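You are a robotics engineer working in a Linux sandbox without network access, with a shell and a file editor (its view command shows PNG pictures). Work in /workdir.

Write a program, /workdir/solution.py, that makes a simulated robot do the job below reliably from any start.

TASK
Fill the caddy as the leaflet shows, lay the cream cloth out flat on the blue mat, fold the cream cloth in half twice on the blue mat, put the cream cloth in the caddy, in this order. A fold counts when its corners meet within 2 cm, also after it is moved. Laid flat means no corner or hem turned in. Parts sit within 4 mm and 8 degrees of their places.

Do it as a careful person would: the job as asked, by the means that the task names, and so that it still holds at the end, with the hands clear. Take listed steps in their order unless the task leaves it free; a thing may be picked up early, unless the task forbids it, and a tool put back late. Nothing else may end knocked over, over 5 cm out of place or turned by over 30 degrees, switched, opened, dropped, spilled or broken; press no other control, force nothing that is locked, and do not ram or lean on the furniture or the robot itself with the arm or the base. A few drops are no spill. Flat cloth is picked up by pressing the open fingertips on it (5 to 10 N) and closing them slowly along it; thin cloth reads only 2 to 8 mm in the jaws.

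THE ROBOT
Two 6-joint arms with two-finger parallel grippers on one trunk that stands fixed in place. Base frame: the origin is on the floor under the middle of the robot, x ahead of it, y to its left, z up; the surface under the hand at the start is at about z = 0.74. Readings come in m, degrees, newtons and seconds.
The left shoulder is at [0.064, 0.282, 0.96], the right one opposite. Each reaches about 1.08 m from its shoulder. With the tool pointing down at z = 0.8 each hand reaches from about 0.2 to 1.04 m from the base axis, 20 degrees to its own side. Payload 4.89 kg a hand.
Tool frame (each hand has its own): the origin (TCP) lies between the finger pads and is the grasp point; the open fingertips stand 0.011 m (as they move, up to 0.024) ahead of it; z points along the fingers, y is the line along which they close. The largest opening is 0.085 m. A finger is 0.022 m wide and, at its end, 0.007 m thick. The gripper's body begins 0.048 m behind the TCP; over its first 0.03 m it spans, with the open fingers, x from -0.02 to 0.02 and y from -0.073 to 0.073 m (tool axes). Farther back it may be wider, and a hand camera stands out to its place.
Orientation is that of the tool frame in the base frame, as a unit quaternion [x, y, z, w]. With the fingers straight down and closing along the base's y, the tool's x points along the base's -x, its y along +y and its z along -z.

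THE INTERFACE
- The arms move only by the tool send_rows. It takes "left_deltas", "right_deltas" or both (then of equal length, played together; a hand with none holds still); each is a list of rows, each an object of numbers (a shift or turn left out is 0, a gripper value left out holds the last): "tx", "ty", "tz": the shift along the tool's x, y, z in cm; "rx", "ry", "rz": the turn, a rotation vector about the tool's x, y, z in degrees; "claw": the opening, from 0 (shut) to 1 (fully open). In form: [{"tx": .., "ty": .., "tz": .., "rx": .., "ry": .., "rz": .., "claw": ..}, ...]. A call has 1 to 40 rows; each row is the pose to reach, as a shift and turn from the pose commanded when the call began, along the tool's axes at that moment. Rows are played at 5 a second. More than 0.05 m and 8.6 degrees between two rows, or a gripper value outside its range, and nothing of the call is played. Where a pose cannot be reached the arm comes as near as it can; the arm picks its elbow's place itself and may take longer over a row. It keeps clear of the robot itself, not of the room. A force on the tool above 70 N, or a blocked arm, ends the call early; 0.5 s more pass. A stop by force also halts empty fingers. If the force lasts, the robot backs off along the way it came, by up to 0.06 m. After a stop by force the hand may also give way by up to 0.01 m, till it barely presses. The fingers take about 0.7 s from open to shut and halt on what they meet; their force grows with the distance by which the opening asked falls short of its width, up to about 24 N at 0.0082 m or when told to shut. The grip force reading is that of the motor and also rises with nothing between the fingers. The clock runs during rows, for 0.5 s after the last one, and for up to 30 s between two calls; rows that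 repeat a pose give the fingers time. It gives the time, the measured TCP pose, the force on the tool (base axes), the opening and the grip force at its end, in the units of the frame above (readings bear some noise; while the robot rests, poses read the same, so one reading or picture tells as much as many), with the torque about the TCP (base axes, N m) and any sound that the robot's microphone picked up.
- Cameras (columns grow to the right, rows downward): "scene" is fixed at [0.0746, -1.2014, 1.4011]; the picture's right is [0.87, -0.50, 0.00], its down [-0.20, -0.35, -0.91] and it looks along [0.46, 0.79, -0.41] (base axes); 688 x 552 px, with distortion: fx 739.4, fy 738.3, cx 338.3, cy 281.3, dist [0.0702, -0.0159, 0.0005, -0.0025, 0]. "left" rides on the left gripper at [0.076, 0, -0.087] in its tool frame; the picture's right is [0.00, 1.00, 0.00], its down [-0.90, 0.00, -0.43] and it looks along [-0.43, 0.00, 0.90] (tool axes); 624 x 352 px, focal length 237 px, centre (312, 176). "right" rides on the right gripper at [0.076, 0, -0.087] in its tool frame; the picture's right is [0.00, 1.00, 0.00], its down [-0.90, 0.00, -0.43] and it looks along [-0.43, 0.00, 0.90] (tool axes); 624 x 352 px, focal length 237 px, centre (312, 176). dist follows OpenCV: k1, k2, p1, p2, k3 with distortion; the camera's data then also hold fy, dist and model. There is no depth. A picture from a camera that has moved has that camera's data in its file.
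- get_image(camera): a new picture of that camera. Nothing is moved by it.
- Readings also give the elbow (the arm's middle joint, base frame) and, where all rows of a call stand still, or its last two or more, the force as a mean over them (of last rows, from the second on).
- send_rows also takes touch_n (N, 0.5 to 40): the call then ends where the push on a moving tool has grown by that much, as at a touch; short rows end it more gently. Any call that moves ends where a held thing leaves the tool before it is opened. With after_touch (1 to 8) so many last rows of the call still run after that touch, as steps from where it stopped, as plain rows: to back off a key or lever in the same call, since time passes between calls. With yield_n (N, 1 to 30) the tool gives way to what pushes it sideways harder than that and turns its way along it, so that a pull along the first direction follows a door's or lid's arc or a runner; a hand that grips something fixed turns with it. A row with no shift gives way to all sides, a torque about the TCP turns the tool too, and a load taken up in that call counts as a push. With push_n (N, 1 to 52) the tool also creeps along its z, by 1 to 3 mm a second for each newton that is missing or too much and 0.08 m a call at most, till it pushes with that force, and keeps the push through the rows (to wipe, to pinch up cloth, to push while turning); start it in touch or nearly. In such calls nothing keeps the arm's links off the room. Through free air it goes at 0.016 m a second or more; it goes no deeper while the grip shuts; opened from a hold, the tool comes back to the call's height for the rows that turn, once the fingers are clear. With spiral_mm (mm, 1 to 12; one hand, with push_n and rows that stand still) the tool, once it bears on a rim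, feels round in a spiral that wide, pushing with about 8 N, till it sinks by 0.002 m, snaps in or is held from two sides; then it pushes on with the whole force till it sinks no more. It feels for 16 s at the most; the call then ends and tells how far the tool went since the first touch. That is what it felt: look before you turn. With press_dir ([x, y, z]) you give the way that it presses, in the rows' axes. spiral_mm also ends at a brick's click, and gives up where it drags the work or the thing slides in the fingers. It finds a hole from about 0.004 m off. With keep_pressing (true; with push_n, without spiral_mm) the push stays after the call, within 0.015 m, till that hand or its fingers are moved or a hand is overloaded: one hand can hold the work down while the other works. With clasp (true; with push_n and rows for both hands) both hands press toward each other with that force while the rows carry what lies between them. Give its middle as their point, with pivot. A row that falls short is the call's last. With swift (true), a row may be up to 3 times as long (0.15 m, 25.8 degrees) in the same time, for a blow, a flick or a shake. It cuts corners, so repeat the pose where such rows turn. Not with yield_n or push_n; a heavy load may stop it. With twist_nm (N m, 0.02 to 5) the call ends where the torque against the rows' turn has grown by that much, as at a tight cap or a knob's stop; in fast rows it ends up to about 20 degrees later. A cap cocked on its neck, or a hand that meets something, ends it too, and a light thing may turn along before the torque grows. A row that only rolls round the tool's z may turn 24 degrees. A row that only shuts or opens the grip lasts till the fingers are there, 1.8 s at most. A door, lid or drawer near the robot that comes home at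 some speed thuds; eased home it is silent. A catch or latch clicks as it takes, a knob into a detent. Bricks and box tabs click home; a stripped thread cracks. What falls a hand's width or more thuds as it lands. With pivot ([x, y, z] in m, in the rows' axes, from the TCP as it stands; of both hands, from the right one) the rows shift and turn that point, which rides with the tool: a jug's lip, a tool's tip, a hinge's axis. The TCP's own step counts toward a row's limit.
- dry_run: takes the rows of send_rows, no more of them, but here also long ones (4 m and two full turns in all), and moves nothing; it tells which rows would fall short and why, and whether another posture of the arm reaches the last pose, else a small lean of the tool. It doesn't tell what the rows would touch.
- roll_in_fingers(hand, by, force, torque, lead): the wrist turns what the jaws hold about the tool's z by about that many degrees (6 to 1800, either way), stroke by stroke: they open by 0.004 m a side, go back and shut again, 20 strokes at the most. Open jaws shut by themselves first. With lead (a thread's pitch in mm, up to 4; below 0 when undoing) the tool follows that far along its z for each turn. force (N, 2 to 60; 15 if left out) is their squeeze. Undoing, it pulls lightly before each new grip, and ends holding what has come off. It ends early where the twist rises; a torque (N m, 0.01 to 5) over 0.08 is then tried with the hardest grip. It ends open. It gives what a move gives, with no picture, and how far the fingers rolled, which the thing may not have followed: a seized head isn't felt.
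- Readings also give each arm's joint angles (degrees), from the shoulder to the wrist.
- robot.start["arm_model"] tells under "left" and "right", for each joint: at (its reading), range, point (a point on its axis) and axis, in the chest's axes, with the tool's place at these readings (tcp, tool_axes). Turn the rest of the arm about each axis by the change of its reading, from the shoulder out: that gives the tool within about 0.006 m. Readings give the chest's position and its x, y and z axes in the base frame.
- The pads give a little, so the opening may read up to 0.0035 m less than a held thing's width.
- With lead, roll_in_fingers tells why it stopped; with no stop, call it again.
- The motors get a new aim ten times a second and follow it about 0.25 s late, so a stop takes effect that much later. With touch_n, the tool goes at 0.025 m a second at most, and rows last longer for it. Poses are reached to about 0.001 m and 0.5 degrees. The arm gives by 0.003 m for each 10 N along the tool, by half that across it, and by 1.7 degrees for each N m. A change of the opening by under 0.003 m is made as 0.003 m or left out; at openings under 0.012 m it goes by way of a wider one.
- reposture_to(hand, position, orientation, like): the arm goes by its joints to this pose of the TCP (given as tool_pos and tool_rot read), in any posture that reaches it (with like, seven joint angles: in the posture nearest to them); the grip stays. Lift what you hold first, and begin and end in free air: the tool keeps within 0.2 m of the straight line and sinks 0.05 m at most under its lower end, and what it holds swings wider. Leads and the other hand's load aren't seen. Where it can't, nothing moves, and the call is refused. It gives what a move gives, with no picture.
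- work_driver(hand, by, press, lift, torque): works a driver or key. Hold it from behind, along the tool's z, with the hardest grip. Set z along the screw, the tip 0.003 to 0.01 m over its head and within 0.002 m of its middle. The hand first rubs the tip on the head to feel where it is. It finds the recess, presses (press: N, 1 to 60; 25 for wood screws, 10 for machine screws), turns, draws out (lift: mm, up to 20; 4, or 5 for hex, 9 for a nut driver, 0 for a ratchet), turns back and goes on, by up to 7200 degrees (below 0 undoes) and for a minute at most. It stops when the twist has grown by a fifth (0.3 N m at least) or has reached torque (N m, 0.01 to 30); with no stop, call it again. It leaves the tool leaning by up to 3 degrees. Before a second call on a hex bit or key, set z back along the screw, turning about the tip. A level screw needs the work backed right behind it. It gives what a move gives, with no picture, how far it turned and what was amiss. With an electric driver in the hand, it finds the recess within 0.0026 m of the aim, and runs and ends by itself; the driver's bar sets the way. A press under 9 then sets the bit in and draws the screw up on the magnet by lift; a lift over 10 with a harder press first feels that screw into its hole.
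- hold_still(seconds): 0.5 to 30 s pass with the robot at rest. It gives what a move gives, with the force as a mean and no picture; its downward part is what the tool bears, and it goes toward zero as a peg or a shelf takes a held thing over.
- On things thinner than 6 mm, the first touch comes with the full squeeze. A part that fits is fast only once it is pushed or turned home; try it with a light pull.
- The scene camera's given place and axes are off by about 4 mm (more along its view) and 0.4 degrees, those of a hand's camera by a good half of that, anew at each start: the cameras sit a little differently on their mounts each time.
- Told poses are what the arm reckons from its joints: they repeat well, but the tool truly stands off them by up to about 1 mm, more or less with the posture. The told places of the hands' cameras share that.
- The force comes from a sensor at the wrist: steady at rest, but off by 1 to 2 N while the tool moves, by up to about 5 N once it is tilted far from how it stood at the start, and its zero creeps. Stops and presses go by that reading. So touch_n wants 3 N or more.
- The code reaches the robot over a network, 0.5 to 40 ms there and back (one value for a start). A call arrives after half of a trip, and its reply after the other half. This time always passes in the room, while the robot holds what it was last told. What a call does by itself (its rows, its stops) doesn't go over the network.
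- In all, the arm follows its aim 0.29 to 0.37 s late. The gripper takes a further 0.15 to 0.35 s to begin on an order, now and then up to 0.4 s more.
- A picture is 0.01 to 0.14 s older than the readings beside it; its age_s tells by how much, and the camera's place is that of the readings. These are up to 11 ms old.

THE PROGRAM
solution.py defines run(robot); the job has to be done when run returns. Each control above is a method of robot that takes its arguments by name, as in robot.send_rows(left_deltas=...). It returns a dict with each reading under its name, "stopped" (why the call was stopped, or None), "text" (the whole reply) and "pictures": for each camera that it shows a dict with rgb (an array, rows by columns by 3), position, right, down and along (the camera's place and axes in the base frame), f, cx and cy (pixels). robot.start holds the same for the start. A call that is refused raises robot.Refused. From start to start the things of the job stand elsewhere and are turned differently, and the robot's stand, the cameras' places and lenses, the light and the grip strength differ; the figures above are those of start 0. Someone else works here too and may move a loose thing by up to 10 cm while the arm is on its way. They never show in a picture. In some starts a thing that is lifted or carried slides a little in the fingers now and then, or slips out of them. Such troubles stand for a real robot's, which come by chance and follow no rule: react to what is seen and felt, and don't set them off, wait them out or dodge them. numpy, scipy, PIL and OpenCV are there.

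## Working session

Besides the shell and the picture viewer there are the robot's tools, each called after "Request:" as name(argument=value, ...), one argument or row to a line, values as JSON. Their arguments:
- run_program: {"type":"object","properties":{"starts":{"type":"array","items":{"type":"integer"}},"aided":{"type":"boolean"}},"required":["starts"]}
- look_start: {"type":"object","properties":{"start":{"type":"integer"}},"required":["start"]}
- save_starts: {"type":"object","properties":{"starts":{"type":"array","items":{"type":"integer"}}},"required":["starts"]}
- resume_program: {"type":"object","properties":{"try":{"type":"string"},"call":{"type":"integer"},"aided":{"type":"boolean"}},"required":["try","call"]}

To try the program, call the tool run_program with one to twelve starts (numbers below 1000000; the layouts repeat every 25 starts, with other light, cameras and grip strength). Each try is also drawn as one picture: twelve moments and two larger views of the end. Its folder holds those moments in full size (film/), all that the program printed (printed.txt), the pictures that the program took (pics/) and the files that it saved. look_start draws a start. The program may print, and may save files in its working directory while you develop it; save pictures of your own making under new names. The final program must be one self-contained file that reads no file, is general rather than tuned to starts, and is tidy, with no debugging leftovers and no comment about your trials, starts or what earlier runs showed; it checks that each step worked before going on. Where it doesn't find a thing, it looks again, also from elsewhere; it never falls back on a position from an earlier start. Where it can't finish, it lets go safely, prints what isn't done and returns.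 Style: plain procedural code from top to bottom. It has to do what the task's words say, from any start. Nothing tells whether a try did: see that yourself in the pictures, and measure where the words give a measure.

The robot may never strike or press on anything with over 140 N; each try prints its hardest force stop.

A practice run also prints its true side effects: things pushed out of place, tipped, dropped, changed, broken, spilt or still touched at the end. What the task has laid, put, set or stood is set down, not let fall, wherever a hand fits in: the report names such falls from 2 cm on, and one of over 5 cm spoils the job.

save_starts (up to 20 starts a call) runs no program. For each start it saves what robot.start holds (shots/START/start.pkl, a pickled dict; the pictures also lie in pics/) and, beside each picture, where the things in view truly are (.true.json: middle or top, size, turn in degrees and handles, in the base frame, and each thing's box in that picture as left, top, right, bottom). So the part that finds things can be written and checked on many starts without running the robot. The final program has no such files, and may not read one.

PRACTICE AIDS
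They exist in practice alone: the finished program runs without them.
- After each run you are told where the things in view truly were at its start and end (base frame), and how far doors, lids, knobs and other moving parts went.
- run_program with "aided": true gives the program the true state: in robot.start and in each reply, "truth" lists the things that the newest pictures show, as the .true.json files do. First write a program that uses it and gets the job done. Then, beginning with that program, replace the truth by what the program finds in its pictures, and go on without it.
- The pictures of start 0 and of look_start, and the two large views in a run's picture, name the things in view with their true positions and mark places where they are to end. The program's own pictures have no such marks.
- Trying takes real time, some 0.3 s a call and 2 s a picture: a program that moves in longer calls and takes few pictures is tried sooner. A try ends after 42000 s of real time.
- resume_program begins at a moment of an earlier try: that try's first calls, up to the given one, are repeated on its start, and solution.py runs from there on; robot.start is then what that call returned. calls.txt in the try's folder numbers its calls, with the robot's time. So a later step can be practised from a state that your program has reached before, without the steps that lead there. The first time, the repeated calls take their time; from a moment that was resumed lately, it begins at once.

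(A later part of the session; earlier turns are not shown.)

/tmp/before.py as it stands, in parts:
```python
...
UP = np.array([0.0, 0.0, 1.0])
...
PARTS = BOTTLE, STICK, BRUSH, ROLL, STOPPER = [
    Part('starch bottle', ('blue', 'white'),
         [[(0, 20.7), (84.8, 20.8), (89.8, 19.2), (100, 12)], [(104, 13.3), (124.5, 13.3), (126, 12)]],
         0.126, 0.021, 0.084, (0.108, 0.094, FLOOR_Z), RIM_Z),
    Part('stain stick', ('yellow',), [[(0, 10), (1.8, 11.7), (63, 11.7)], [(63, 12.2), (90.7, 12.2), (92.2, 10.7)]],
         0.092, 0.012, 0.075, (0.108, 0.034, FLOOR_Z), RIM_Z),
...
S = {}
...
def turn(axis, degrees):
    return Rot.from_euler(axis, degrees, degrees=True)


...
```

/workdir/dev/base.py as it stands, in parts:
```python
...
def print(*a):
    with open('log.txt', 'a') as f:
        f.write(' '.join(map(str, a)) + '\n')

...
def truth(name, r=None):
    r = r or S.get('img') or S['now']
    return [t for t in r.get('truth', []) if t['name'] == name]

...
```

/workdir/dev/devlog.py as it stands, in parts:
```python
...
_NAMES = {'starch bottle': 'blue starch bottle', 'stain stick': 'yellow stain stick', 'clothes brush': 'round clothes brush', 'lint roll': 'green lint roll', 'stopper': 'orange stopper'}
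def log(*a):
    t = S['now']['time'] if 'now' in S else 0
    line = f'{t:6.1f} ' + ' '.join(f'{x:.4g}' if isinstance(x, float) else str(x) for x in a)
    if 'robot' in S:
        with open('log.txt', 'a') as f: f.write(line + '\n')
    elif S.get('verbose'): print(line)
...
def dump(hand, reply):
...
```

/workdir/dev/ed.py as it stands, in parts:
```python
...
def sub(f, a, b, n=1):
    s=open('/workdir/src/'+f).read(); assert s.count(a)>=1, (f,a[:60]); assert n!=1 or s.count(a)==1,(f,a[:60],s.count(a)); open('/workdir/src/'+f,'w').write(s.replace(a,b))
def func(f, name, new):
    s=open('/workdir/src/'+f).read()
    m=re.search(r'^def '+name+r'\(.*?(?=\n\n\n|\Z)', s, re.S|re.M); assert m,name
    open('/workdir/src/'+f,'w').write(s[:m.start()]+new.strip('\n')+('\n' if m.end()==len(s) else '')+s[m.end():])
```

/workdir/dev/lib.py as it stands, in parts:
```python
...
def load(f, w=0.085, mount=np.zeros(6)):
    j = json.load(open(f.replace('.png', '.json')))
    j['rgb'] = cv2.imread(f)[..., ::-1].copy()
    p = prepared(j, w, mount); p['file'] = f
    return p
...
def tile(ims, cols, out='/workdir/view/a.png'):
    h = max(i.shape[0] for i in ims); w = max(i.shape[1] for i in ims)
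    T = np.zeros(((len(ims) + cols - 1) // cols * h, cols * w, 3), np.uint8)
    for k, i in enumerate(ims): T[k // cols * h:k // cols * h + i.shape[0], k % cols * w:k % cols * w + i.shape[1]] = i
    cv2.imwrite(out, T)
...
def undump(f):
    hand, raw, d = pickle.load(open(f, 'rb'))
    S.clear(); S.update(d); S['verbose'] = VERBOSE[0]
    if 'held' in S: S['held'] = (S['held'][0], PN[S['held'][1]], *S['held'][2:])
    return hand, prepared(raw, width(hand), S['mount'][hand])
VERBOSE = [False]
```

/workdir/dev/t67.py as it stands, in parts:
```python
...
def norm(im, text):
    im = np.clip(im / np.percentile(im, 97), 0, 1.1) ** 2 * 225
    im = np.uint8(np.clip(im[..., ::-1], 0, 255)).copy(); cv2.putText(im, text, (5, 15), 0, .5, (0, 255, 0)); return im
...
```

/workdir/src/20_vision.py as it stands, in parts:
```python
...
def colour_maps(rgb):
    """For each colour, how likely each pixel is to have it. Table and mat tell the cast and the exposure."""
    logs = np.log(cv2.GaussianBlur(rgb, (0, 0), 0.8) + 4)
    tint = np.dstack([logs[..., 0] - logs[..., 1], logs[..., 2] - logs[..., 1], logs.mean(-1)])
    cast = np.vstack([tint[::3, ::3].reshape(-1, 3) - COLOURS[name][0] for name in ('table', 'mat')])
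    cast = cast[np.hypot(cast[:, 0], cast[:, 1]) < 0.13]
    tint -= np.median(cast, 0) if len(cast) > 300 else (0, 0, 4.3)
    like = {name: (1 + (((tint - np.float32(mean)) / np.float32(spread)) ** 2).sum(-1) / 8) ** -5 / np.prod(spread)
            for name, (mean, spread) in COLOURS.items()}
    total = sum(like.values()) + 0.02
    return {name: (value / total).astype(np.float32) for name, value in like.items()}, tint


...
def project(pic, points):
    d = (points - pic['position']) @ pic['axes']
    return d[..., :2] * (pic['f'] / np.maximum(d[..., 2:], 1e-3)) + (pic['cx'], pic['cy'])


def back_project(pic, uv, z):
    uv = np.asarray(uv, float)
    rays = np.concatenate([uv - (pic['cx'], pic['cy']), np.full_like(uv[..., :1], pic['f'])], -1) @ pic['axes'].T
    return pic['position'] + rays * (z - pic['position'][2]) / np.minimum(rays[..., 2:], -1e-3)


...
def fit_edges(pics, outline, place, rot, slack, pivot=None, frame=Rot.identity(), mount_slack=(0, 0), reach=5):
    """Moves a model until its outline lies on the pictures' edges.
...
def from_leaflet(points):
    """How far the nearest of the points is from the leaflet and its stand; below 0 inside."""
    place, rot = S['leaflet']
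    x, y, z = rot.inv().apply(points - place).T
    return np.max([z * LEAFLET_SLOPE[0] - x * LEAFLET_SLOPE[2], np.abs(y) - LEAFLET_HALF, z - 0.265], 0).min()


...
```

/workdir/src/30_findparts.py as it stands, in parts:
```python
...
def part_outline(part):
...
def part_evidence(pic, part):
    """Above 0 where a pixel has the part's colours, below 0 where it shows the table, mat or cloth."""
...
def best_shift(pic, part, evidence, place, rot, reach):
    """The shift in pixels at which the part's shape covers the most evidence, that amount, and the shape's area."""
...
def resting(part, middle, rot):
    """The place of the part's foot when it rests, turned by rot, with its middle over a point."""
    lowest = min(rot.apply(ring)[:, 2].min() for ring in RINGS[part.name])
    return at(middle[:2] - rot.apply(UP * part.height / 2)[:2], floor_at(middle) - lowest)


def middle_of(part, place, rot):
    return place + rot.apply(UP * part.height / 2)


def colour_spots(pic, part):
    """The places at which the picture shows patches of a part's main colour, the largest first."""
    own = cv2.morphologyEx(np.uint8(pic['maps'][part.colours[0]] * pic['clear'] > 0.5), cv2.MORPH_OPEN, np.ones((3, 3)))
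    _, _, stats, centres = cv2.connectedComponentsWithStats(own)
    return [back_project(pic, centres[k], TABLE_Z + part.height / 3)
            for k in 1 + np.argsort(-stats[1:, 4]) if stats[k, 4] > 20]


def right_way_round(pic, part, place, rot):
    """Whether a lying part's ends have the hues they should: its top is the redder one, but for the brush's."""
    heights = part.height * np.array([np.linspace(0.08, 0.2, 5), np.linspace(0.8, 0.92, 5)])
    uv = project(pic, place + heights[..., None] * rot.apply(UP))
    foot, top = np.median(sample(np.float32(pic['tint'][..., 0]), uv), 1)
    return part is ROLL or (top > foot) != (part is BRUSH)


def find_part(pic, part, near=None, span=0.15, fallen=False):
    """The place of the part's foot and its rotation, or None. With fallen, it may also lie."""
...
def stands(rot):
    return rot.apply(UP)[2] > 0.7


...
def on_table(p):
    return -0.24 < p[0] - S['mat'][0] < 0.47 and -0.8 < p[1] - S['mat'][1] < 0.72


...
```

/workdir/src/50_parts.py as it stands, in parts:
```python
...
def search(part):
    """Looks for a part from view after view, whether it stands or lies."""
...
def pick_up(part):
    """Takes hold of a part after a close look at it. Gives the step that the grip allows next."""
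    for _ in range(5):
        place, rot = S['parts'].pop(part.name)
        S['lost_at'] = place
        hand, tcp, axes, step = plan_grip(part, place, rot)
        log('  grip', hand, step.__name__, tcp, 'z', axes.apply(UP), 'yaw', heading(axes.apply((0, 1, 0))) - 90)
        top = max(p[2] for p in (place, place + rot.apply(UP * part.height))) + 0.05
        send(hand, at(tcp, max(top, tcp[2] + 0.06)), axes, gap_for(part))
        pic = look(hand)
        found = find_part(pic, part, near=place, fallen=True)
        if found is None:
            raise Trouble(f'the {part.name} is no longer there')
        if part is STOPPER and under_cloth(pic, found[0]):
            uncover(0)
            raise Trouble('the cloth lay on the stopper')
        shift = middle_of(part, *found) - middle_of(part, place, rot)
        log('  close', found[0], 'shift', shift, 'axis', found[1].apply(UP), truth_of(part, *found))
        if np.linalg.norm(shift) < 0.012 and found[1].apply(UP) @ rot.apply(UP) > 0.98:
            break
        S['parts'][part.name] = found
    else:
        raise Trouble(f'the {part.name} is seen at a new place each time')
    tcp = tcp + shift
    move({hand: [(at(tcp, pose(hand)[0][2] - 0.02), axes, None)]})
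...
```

View /workdir/view/a.png

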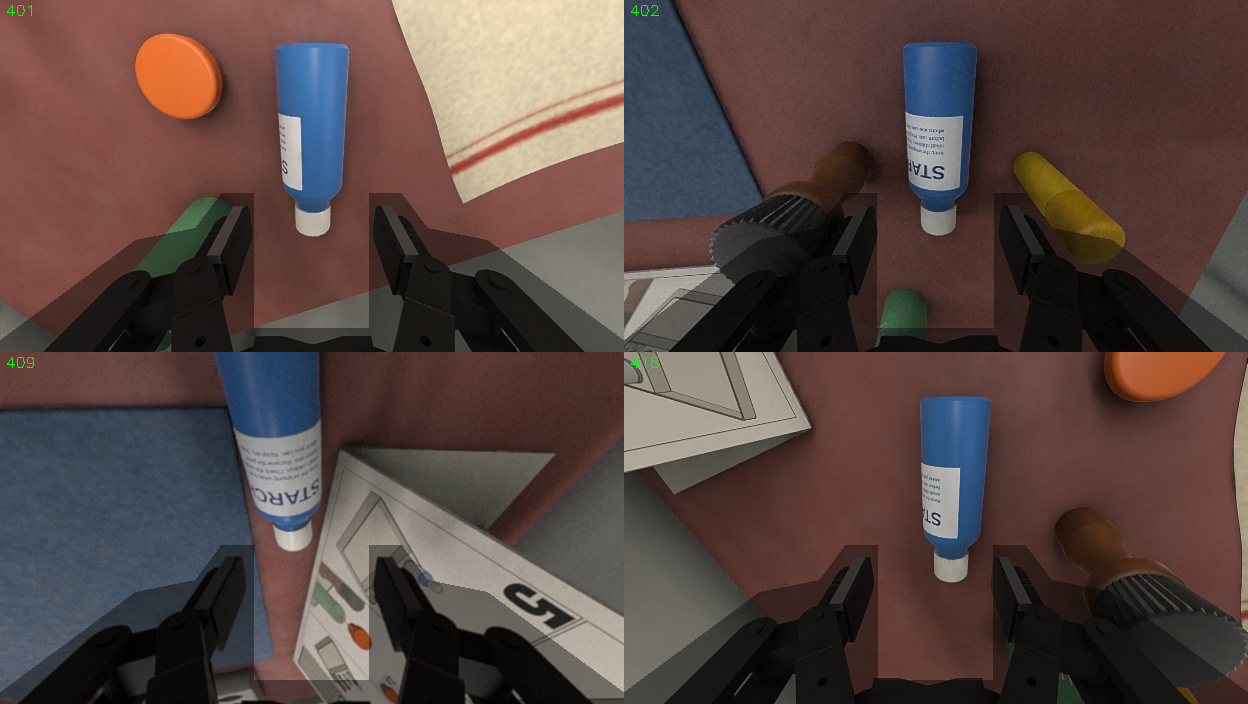

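```bash
cd /workdir; cat > dev/t73.py <<'E'
# find_part on every saved close look / search view of parts, against the truth.  t73.py GLOB [v]
exec(open('/workdir/dev/lib.py').read())
from multiprocessing import Pool
cv2.setNumThreads(1)
def one(f):
    hand,p=undump(f)
    if S['filled']>=5: return
    part=PARTS[S['filled']]
    T=[t for t in S.get('truth') or [] if t['name']==_NAMES[part.name] and 'centre' in t]
    if not T: return
    c=np.array(T[0]['centre']); lying=T[0]['tilt']>45
    close='pick_up' in f
    found=find_part(p,part,near=S['lost_at'] if close else None,fallen=True)
    if found is None: return f,part.name,close,lying,None,None
    return f,part.name,close,lying,float(np.linalg.norm(middle_of(part,*found)-c)*1000),np.round(found[1].apply(UP),2)
fs=[f for g in sys.argv[1].split(',') for f in sorted(glob.glob(f'/workdir/runs/{g}_start*/d*pick_up.pkl')+glob.glob(f'/workdir/runs/{g}_start*/d*search.pkl'))]
with Pool(10) as P: R=[r for r in P.map(one,fs) if r]
pickle.dump(R,open('/tmp/R.pkl','wb'))
for close in (True,False):
    for lying in (True,False):
        Q=[r for r in R if r[2]==close and r[3]==lying]
        bad=[r for r in Q if r[4] is None or r[4]>(4 if close else 10)]
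        print('close' if close else 'far','lying' if lying else 'standing',len(Q),'missed',sum(r[4] is None for r in Q),'wrong',sum(r[4] is not None for r in bad), 'median', np.median([r[4] for r in Q if r[4] is not None] or [0]).round(1))
        if len(sys.argv)>2:
            for r in bad[:14]: print('    ',r[0][14:-4],r[1],r[4] and round(r[4]),r[5])
E
nproc; time python3 dev/t73.py 108,107,103,101,096 v
cat > /tmp/d.py <<'E'
exec(open('/workdir/dev/lib.py').read())
ims=[]
for s in ('401','402','409','418'):
    f=sorted(glob.glob(f'/workdir/runs/108_start{s}/d*pick_up.pkl'))[0]
    hand,p=undump(f)
    e=part_evidence(p,BOTTLE)[200:-200,200:-200]
    ims.append(cv2.cvtColor(np.uint8(np.clip(e*127+128,0,255)),cv2.COLOR_GRAY2BGR)[:,150:480])
tile(ims,4)
E
python3 /tmp/d.py
```

```text
2
close lying 50 missed 20 wrong 5 median 1.7
     108_start401/d018_pick_up starch bottle None None
     108_start401/d020_pick_up starch bottle None None
     108_start401/d022_pick_up starch bottle None None
     108_start401/d024_pick_up starch bottle None None
     108_start401/d026_pick_up starch bottle None None
     108_start402/d017_pick_up starch bottle None None
     108_start402/d019_pick_up starch bottle None None
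     108_start402/d021_pick_up starch bottle None None
     108_start402/d023_pick_up starch bottle None None
     108_start402/d025_pick_up starch bottle None None
     108_start409/d017_pick_up starch bottle 53 [-0. -0.  1.]
     108_start409/d018_pick_up starch bottle 54 [ 0.   -0.01  1.  ]
     108_start409/d020_pick_up starch bottle None None
     108_start409/d022_pick_up starch bottle 55 [ 0. -0.  1.]
close standing 366 missed 0 wrong 0 median 1.0
far lying 59 missed 9 wrong 0 median 1.4
     107_start337/d019_search clothes brush None None
     107_start337/d020_search clothes brush None None
     107_start337/d024_search clothes brush None None
     107_start337/d025_search clothes brush None None
     107_start337/d026_search clothes brush None None
     107_start337/d027_search clothes brush None None
     107_start337/d028_search clothes brush None None
     107_start337/d029_search clothes brush None None
     103_start260/d028_search clothes brush None None
far standing 44 missed 19 wrong 0 median 1.0
     103_start258/d029_search clothes brush None None
     103_start258/d030_search clothes brush None None
     103_start263/d030_search clothes brush None None
     103_start263/d031_search clothes brush None None
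     103_start263/d044_search stopper None None
     103_start263/d045_search stopper None None
     103_start263/d046_search stopper None None
     103_start263/d047_search stopper None None
     096_start208/d027_search clothes brush None None
     096_start212/d052_search stopper None None
     096_start212/d053_search stopper None None
     096_start212/d054_search stopper None None
     096_start212/d055_search stopper None None
     096_start212/d056_search stopper None None
real	1m33.248s
user	2m48.531s
sys	0m14.219s
```

View /workdir/view/a.png

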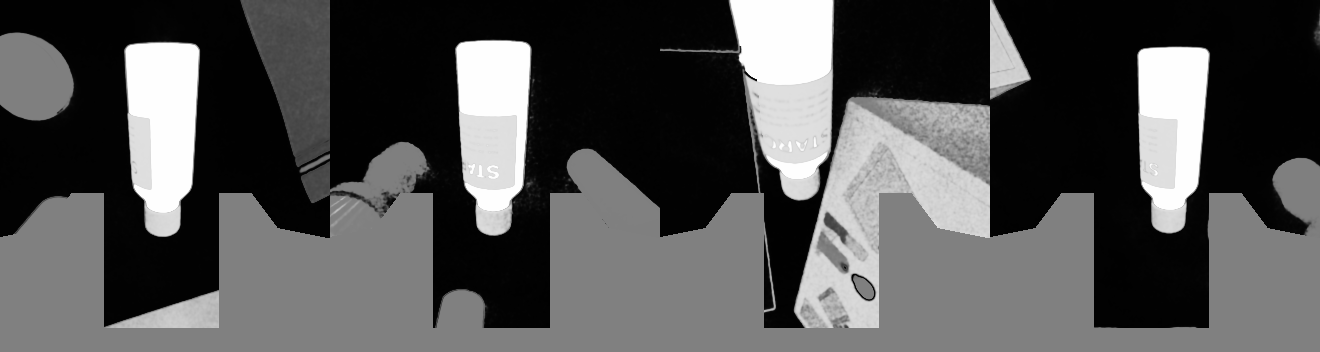

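```bash
cd /workdir; python3 - <<'E'
exec(open('/workdir/dev/ed.py').read())
F='30_findparts.py'
func(F,'find_part','''def best_guess(pic, part, evidence, spots, rots):
    """The resting pose near one of the spots that covers the most evidence, as (amount, place, rotation), or None."""
    guesses = []
    for middle, rot in product(spots, rots):
        for reach in (30, 8, 3):
            place = resting(part, middle, rot)
            shift, score, area = best_shift(pic, part, evidence, place, rot, reach)
            middle = middle_of(part, place, rot)
            middle = back_project(pic, project(pic, middle) + shift, middle[2])
        place = resting(part, middle, rot)
        if score / area > 0.3 and from_leaflet(middle[None]) > 0 and (
                stands(rot) or right_way_round(pic, part, place, rot)):
            guesses.append((score, place, rot))
    return max(guesses, key=itemgetter(0), default=None)


def find_part(pic, part, near=None, fallen=False):
    """The place of the part's foot and its rotation, or None. With fallen, it may also lie."""
    evidence = part_evidence(pic, part)
    spots = [p for p in colour_spots(pic, part)
             if (on_table(p) if near is None else np.linalg.norm((p - near)[:2]) < 0.15)][:3]
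    guesses = [best_guess(pic, part, evidence, spots, [Rot.identity()])]
    if fallen and spots and part is not STOPPER:
        rough = best_guess(pic, part, evidence, spots + [near] * (near is not None),
                           [turn('z', yaw) * turn('y', 90) for yaw in range(0, 360, 15)])
        guesses.append(rough and best_guess(pic, part, evidence, [middle_of(part, *rough[1:])],
                                            [turn('z', yaw) * rough[2] for yaw in range(-12, 13, 3)]))
    fits = []
    for score, place, rot in filter(None, guesses):
        place, rot, _, share = fit_edges([pic], part_outline(part), place, rot, (0.003, 0.003, 0.0003, 0.3, 0.3, 8),
                                         pivot=middle_of(part, place, rot), reach=3)
        log('   fit', part.name, score, share, rot.apply(UP))
        if share > 0.3:
            fits.append((score * share * (1.0 if stands(rot) else 0.9), place, rot))
    return max(fits, key=itemgetter(0))[1:] if fits else None
''')
P='50_parts.py'
sub(P,"        S['lost_at'] = place\n        hand, tcp","        S['lost_at'] = middle = middle_of(part, place, rot)\n        hand, tcp")
sub(P,"found = find_part(pic, part, near=place, fallen=True)","found = find_part(pic, part, near=middle, fallen=True)")
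sub(P,"shift = middle_of(part, *found) - middle_of(part, place, rot)","shift = middle_of(part, *found) - middle")
s=open('/workdir/dev/t73.py').read().replace("near=S['lost_at'] if close","near=(c+(0.002,-0.002,0) if lying else S['lost_at']) if close").replace('Pool(10)','Pool(2)')
open('/workdir/dev/t73.py','w').write(s)
E
grep -n "span" src/30_findparts.py src/50_parts.py; time python3 dev/t73.py 108,107,103,101,096 v
cat > /tmp/d.py <<'E'
exec(open('/workdir/dev/lib.py').read())
VERBOSE[0]=True
ims=[]
for f in sorted(glob.glob('/workdir/runs/107_start337/d*search.pkl')):
    hand,p=undump(f)
    T=[t for t in S['truth'] if 'brush' in t['name']]
    if not T: continue
    print(f[-16:]); find_part(p,BRUSH,fallen=True)
    u,v=np.int32(project(p,np.array(T[0]['centre'])))
    e=cv2.cvtColor(np.uint8(np.clip(part_evidence(p,BRUSH)*127+128,0,255)),cv2.COLOR_GRAY2BGR)
    im=np.pad(np.uint8(p['rgb'][...,::-1]),((200,200),(200,200),(0,0)))
    c=lambda a: cv2.resize(a[v+150:v+250,u+150:u+250],None,fx=1.3,fy=1.3)
    ims.append(np.vstack([c(im),c(e)])); cv2.putText(ims[-1],f[-15:-11],(5,15),0,.5,(0,255,0))
tile(ims,10)
E
python3 /tmp/d.py
```

```text
close lying 50 missed 4 wrong 0 median 1.2
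     108_start418/d017_pick_up starch bottle None None
     108_start418/d019_pick_up starch bottle None None
     108_start418/d021_pick_up starch bottle None None
     108_start418/d023_pick_up starch bottle None None
close standing 366 missed 0 wrong 0 median 1.0
far lying 59 missed 9 wrong 0 median 1.3
     107_start337/d019_search clothes brush None None
     107_start337/d020_search clothes brush None None
     107_start337/d024_search clothes brush None None
     107_start337/d025_search clothes brush None None
     107_start337/d026_search clothes brush None None
     107_start337/d027_search clothes brush None None
     107_start337/d028_search clothes brush None None
     107_start337/d029_search clothes brush None None
     103_start260/d028_search clothes brush None None
far standing 44 missed 19 wrong 0 median 1.0
     103_start258/d029_search clothes brush None None
     103_start258/d030_search clothes brush None None
     103_start263/d030_search clothes brush None None
     103_start263/d031_search clothes brush None None
     103_start263/d044_search stopper None None
     103_start263/d045_search stopper None None
     103_start263/d046_search stopper None None
     103_start263/d047_search stopper None None
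     096_start208/d027_search clothes brush None None
     096_start212/d052_search stopper None None
     096_start212/d053_search stopper None None
     096_start212/d054_search stopper None None
     096_start212/d055_search stopper None None
     096_start212/d056_search stopper None None
/d019_search.pkl
/d020_search.pkl
/d021_search.pkl
 226.0    fit clothes brush 389 0.7191 [ 0.7465 -0.6653  0.0016]
/d024_search.pkl
/d025_search.pkl
/d026_search.pkl
/d027_search.pkl
/d028_search.pkl
/d029_search.pkl
/d030_search.pkl
 279.3    fit clothes brush 1216 0.7419 [-0.5123 -0.8588  0.0012]
real	1m45.979s
user	3m9.763s
sys	0m13.291s
```

View /workdir/view/a.png

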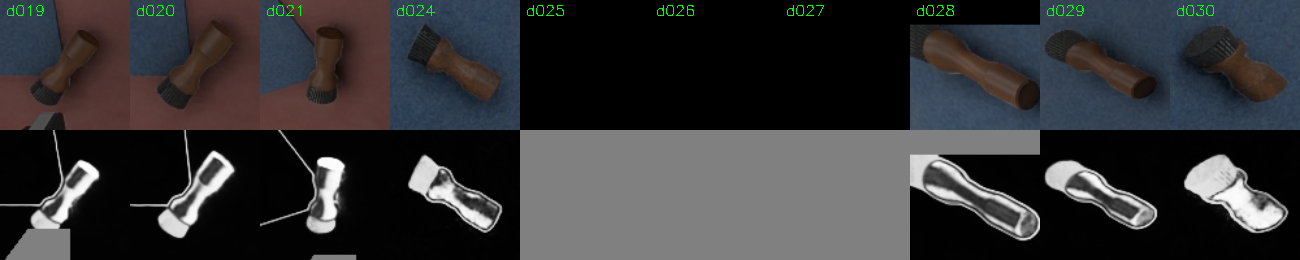

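```bash
cd /workdir; cat > /tmp/d.py <<'E'
exec(open('/workdir/dev/lib.py').read())
R=pickle.load(open('/tmp/R.pkl','rb'))
for f,name,close,lying,err,ax in R:
    if name!='clothes brush' or not lying: continue
    hand,p=undump(f); c=np.array([t for t in S['truth'] if 'brush' in t['name']][0]['centre'])
    u,v=np.int32(project(p,c+UP*0.008))
    if not(8<u<616 and 8<v<340): continue
    t=p['tint'][v-2:v+3,u-2:u+3].reshape(-1,3); tab=p['tint'][(p['maps']['table']>.8)&(p['clear']>0)]
    print(f[14:-4],'found' if err else 'MISS ',np.round(np.median(t,0),2),'table b/g pct 1,5,50',np.round(np.percentile(tab[:,1],(1,5,50)),2))
VERBOSE[0]=True
for f in sorted(glob.glob('/workdir/runs/108_start418/d*pick_up.pkl'))[:1]:
    hand,p=undump(f); c=np.array([t for t in S['truth'] if 'bottle' in t['name']][0]['centre'])
    e=part_evidence(p,BOTTLE); print(colour_spots(p,BOTTLE)[:3], c)
    for yaw in (45,60,63,66,75):
        g=best_guess(p,BOTTLE,e,[c],[turn('z',yaw)*turn('y',90)]); print(yaw,g and (g[0],middle_of(BOTTLE,*g[1:])))
    print(find_part(p,BOTTLE,c,True))
E
python3 /tmp/d.py
```

```text
108_start420/d030_search found [ 0.39 -0.38 -0.17] table b/g pct 1,5,50 [-0.18 -0.12 -0.1 ]
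108_start420/d031_search found [ 0.39 -0.38 -0.15] table b/g pct 1,5,50 [-0.18 -0.12 -0.1 ]
108_start420/d032_search found [ 0.39 -0.4  -0.17] table b/g pct 1,5,50 [-0.18 -0.12 -0.1 ]
108_start420/d033_search found [ 0.38 -0.39 -0.15] table b/g pct 1,5,50 [-0.18 -0.12 -0.1 ]
108_start420/d034_search found [ 0.39 -0.38 -0.14] table b/g pct 1,5,50 [-0.18 -0.12 -0.1 ]
107_start337/d019_search MISS  [ 0.31 -0.28 -0.12] table b/g pct 1,5,50 [-0.18 -0.12 -0.1 ]
107_start337/d020_search MISS  [ 0.29 -0.25 -0.1 ] table b/g pct 1,5,50 [-0.13 -0.12 -0.1 ]
107_start337/d021_search found [ 0.35 -0.31 -0.21] table b/g pct 1,5,50 [-0.14 -0.11 -0.1 ]
107_start337/d022_pick_up found [ 0.28 -0.24 -0.17] table b/g pct 1,5,50 [-0.13 -0.12 -0.1 ]
107_start337/d023_pick_up found [ 0.3  -0.24 -0.16] table b/g pct 1,5,50 [-0.18 -0.12 -0.1 ]
107_start337/d024_search MISS  [ 0.31 -0.28 -0.06] table b/g pct 1,5,50 [-0.18 -0.14 -0.1 ]
107_start337/d028_search MISS  [ 0.26 -0.2   0.09] table b/g pct 1,5,50 [-0.18 -0.11 -0.1 ]
107_start337/d029_search MISS  [ 0.26 -0.2   0.03] table b/g pct 1,5,50 [-0.19 -0.12 -0.1 ]
107_start337/d030_search found [ 0.39 -0.41 -0.3 ] table b/g pct 1,5,50 [-0.14 -0.12 -0.1 ]
107_start337/d031_pick_up found [ 0.29 -0.24 -0.1 ] table b/g pct 1,5,50 [-0.18 -0.13 -0.1 ]
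103_start260/d028_search MISS  [ 0.33 -0.28 -0.04] table b/g pct 1,5,50 [-0.18 -0.12 -0.1 ]
103_start260/d029_search found [ 0.39 -0.39 -0.27] table b/g pct 1,5,50 [-0.15 -0.12 -0.1 ]
103_start260/d030_pick_up found [ 0.31 -0.26 -0.25] table b/g pct 1,5,50 [-0.17 -0.12 -0.1 ]
096_start200/d027_search found [ 0.33 -0.33 -0.33] table b/g pct 1,5,50 [-0.18 -0.13 -0.1 ]
096_start200/d028_pick_up found [ 0.27 -0.28 -0.25] table b/g pct 1,5,50 [-0.16 -0.13 -0.1 ]
[array([0.9546, 0.1816, 0.782 ])] [0.974 0.207 0.761]
45 (4608.677734375, array([0.9757, 0.2055, 0.7608]))
60 None
63 None
66 None
75 (6961.40380859375, array([0.9716, 0.2087, 0.7608]))
  64.5    fit starch bottle 8560 0.6364 [0.4216 0.9068 0.0032]
(array([0.9467, 0.1509, 0.761 ]), Rotation.from_matrix(array([[ 0.0014, -0.9068,  0.4216],
                            [ 0.0029,  0.4216,  0.9068],
                            [-1.    , -0.    ,  0.0032]])))
```

```bash
cd /workdir; python3 - <<'E'
exec(open('/workdir/dev/ed.py').read())
sub('20_vision.py',"""    return {name: (value / total).astype(np.float32) for name, value in like.items()}, tint
""","""    maps = {name: (value / total).astype(np.float32) for name, value in like.items()}
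    sheen = maps['table'] * (tint[..., 1] < -0.19)  # Lit wood is nearly as red as the table, but yellower.
    return dict(maps, table=maps['table'] - sheen, brown=maps['brown'] + sheen), tint
""")
sub('30_findparts.py',"""np.linspace(0.8, 0.92, 5)])
    uv = project(pic, place + heights[..., None] * rot.apply(UP))""","""np.linspace(0.85, 0.95, 5)])
    uv = project(pic, place + heights[..., None] * rot.apply(UP) + UP * 0.01)""")
s=open('/workdir/dev/t73.py').read().replace("    close='pick_up' in f\n","    close='pick_up' in f\n    u,v=project(p,c)\n    if not close and not (15<u<609 and 15<v<337 and p['clear'][int(v),int(u)]): return\n")
open('/workdir/dev/t73.py','w').write(s)
E
time python3 dev/t73.py 108,107,103,101,096 v
```

```text
close lying 50 missed 0 wrong 0 median 1.3
close standing 366 missed 0 wrong 0 median 1.0
far lying 56 missed 0 wrong 0 median 1.3
far standing 31 missed 5 wrong 0 median 0.9
     103_start258/d029_search clothes brush None None
     103_start263/d030_search clothes brush None None
     096_start212/d052_search stopper None None
     096_start212/d054_search stopper None None
     096_start212/d057_search stopper None None
real	1m47.008s
user	3m12.999s
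sys	0m13.653s
```

```bash
cd /workdir && ls src dev | head -150 && wc -l src/*.py
```

```text
dev:
60_cloth_old.py
60_cloth_v2.py
60_cloth_v3.py
60_cloth_v4.py
60_cloth_v5.py
60_cloth_v5_planF.py
base.py
build.py
c1.py
c2.py
c3.py
c4.py
c5.py
colstat.py
crop.py
devlog.py
e1.py
e10.py
e11.py
e12.py
e13.py
e14.py
e15.py
e16.py
e17.py
e18.py
e19.py
e2.py
e20.py
e21.py
e3.py
e4.py
e5.py
e6.py
e7.py
e8.py
e9.py
ed.py
f2.sh
final_090.py
final_104.py
g.sh
last.sh
lib.py
mk.sh
p1.py
p2.py
p3.py
p4.py
p5.py
p6.py
p7.py
p8.py
pic.py
q1.py
r1.py
s1.py
s2.py
s3.py
s4.py
s5.py
s6.py
s7.py
s8.py
sheet.py
show.sh
src_ctx12
src_ctx13
src_ctx14
src_ctx15
src_ctx16
sum.py
t1.py
t10.py
t11.py
t12.py
t13.py
t14.py
t15.py
t16.py
t17.py
t18.py
t19.py
t2.py
t20.py
t21.py
t22.py
t23.py
t24.py
t25.py
t26.py
t3.py
t4.py
t40.py
t41.py
t5.py
t50.py
t51.py
t6.py
t60.py
t61.py
t62.py
t63.py
t64.py
t65.py
t66.py
t67.py
t68.py
t69.py
t7.py
t70.py
t71.py
t72.py
t73.py
t8.py
t9.py
v.py
vs.py
z1.py
z2.py
z3.py
z4.py

src:
10_head.py
20_vision.py
30_findparts.py
35_findcloth.py
40_motion.py
50_parts.py
60_cloth.py
90_run.py
  103 src/10_head.py
  247 src/20_vision.py
  198 src/30_findparts.py
   62 src/35_findcloth.py
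  158 src/40_motion.py
  424 src/50_parts.py
  395 src/60_cloth.py
   20 src/90_run.py
 1607 total
```

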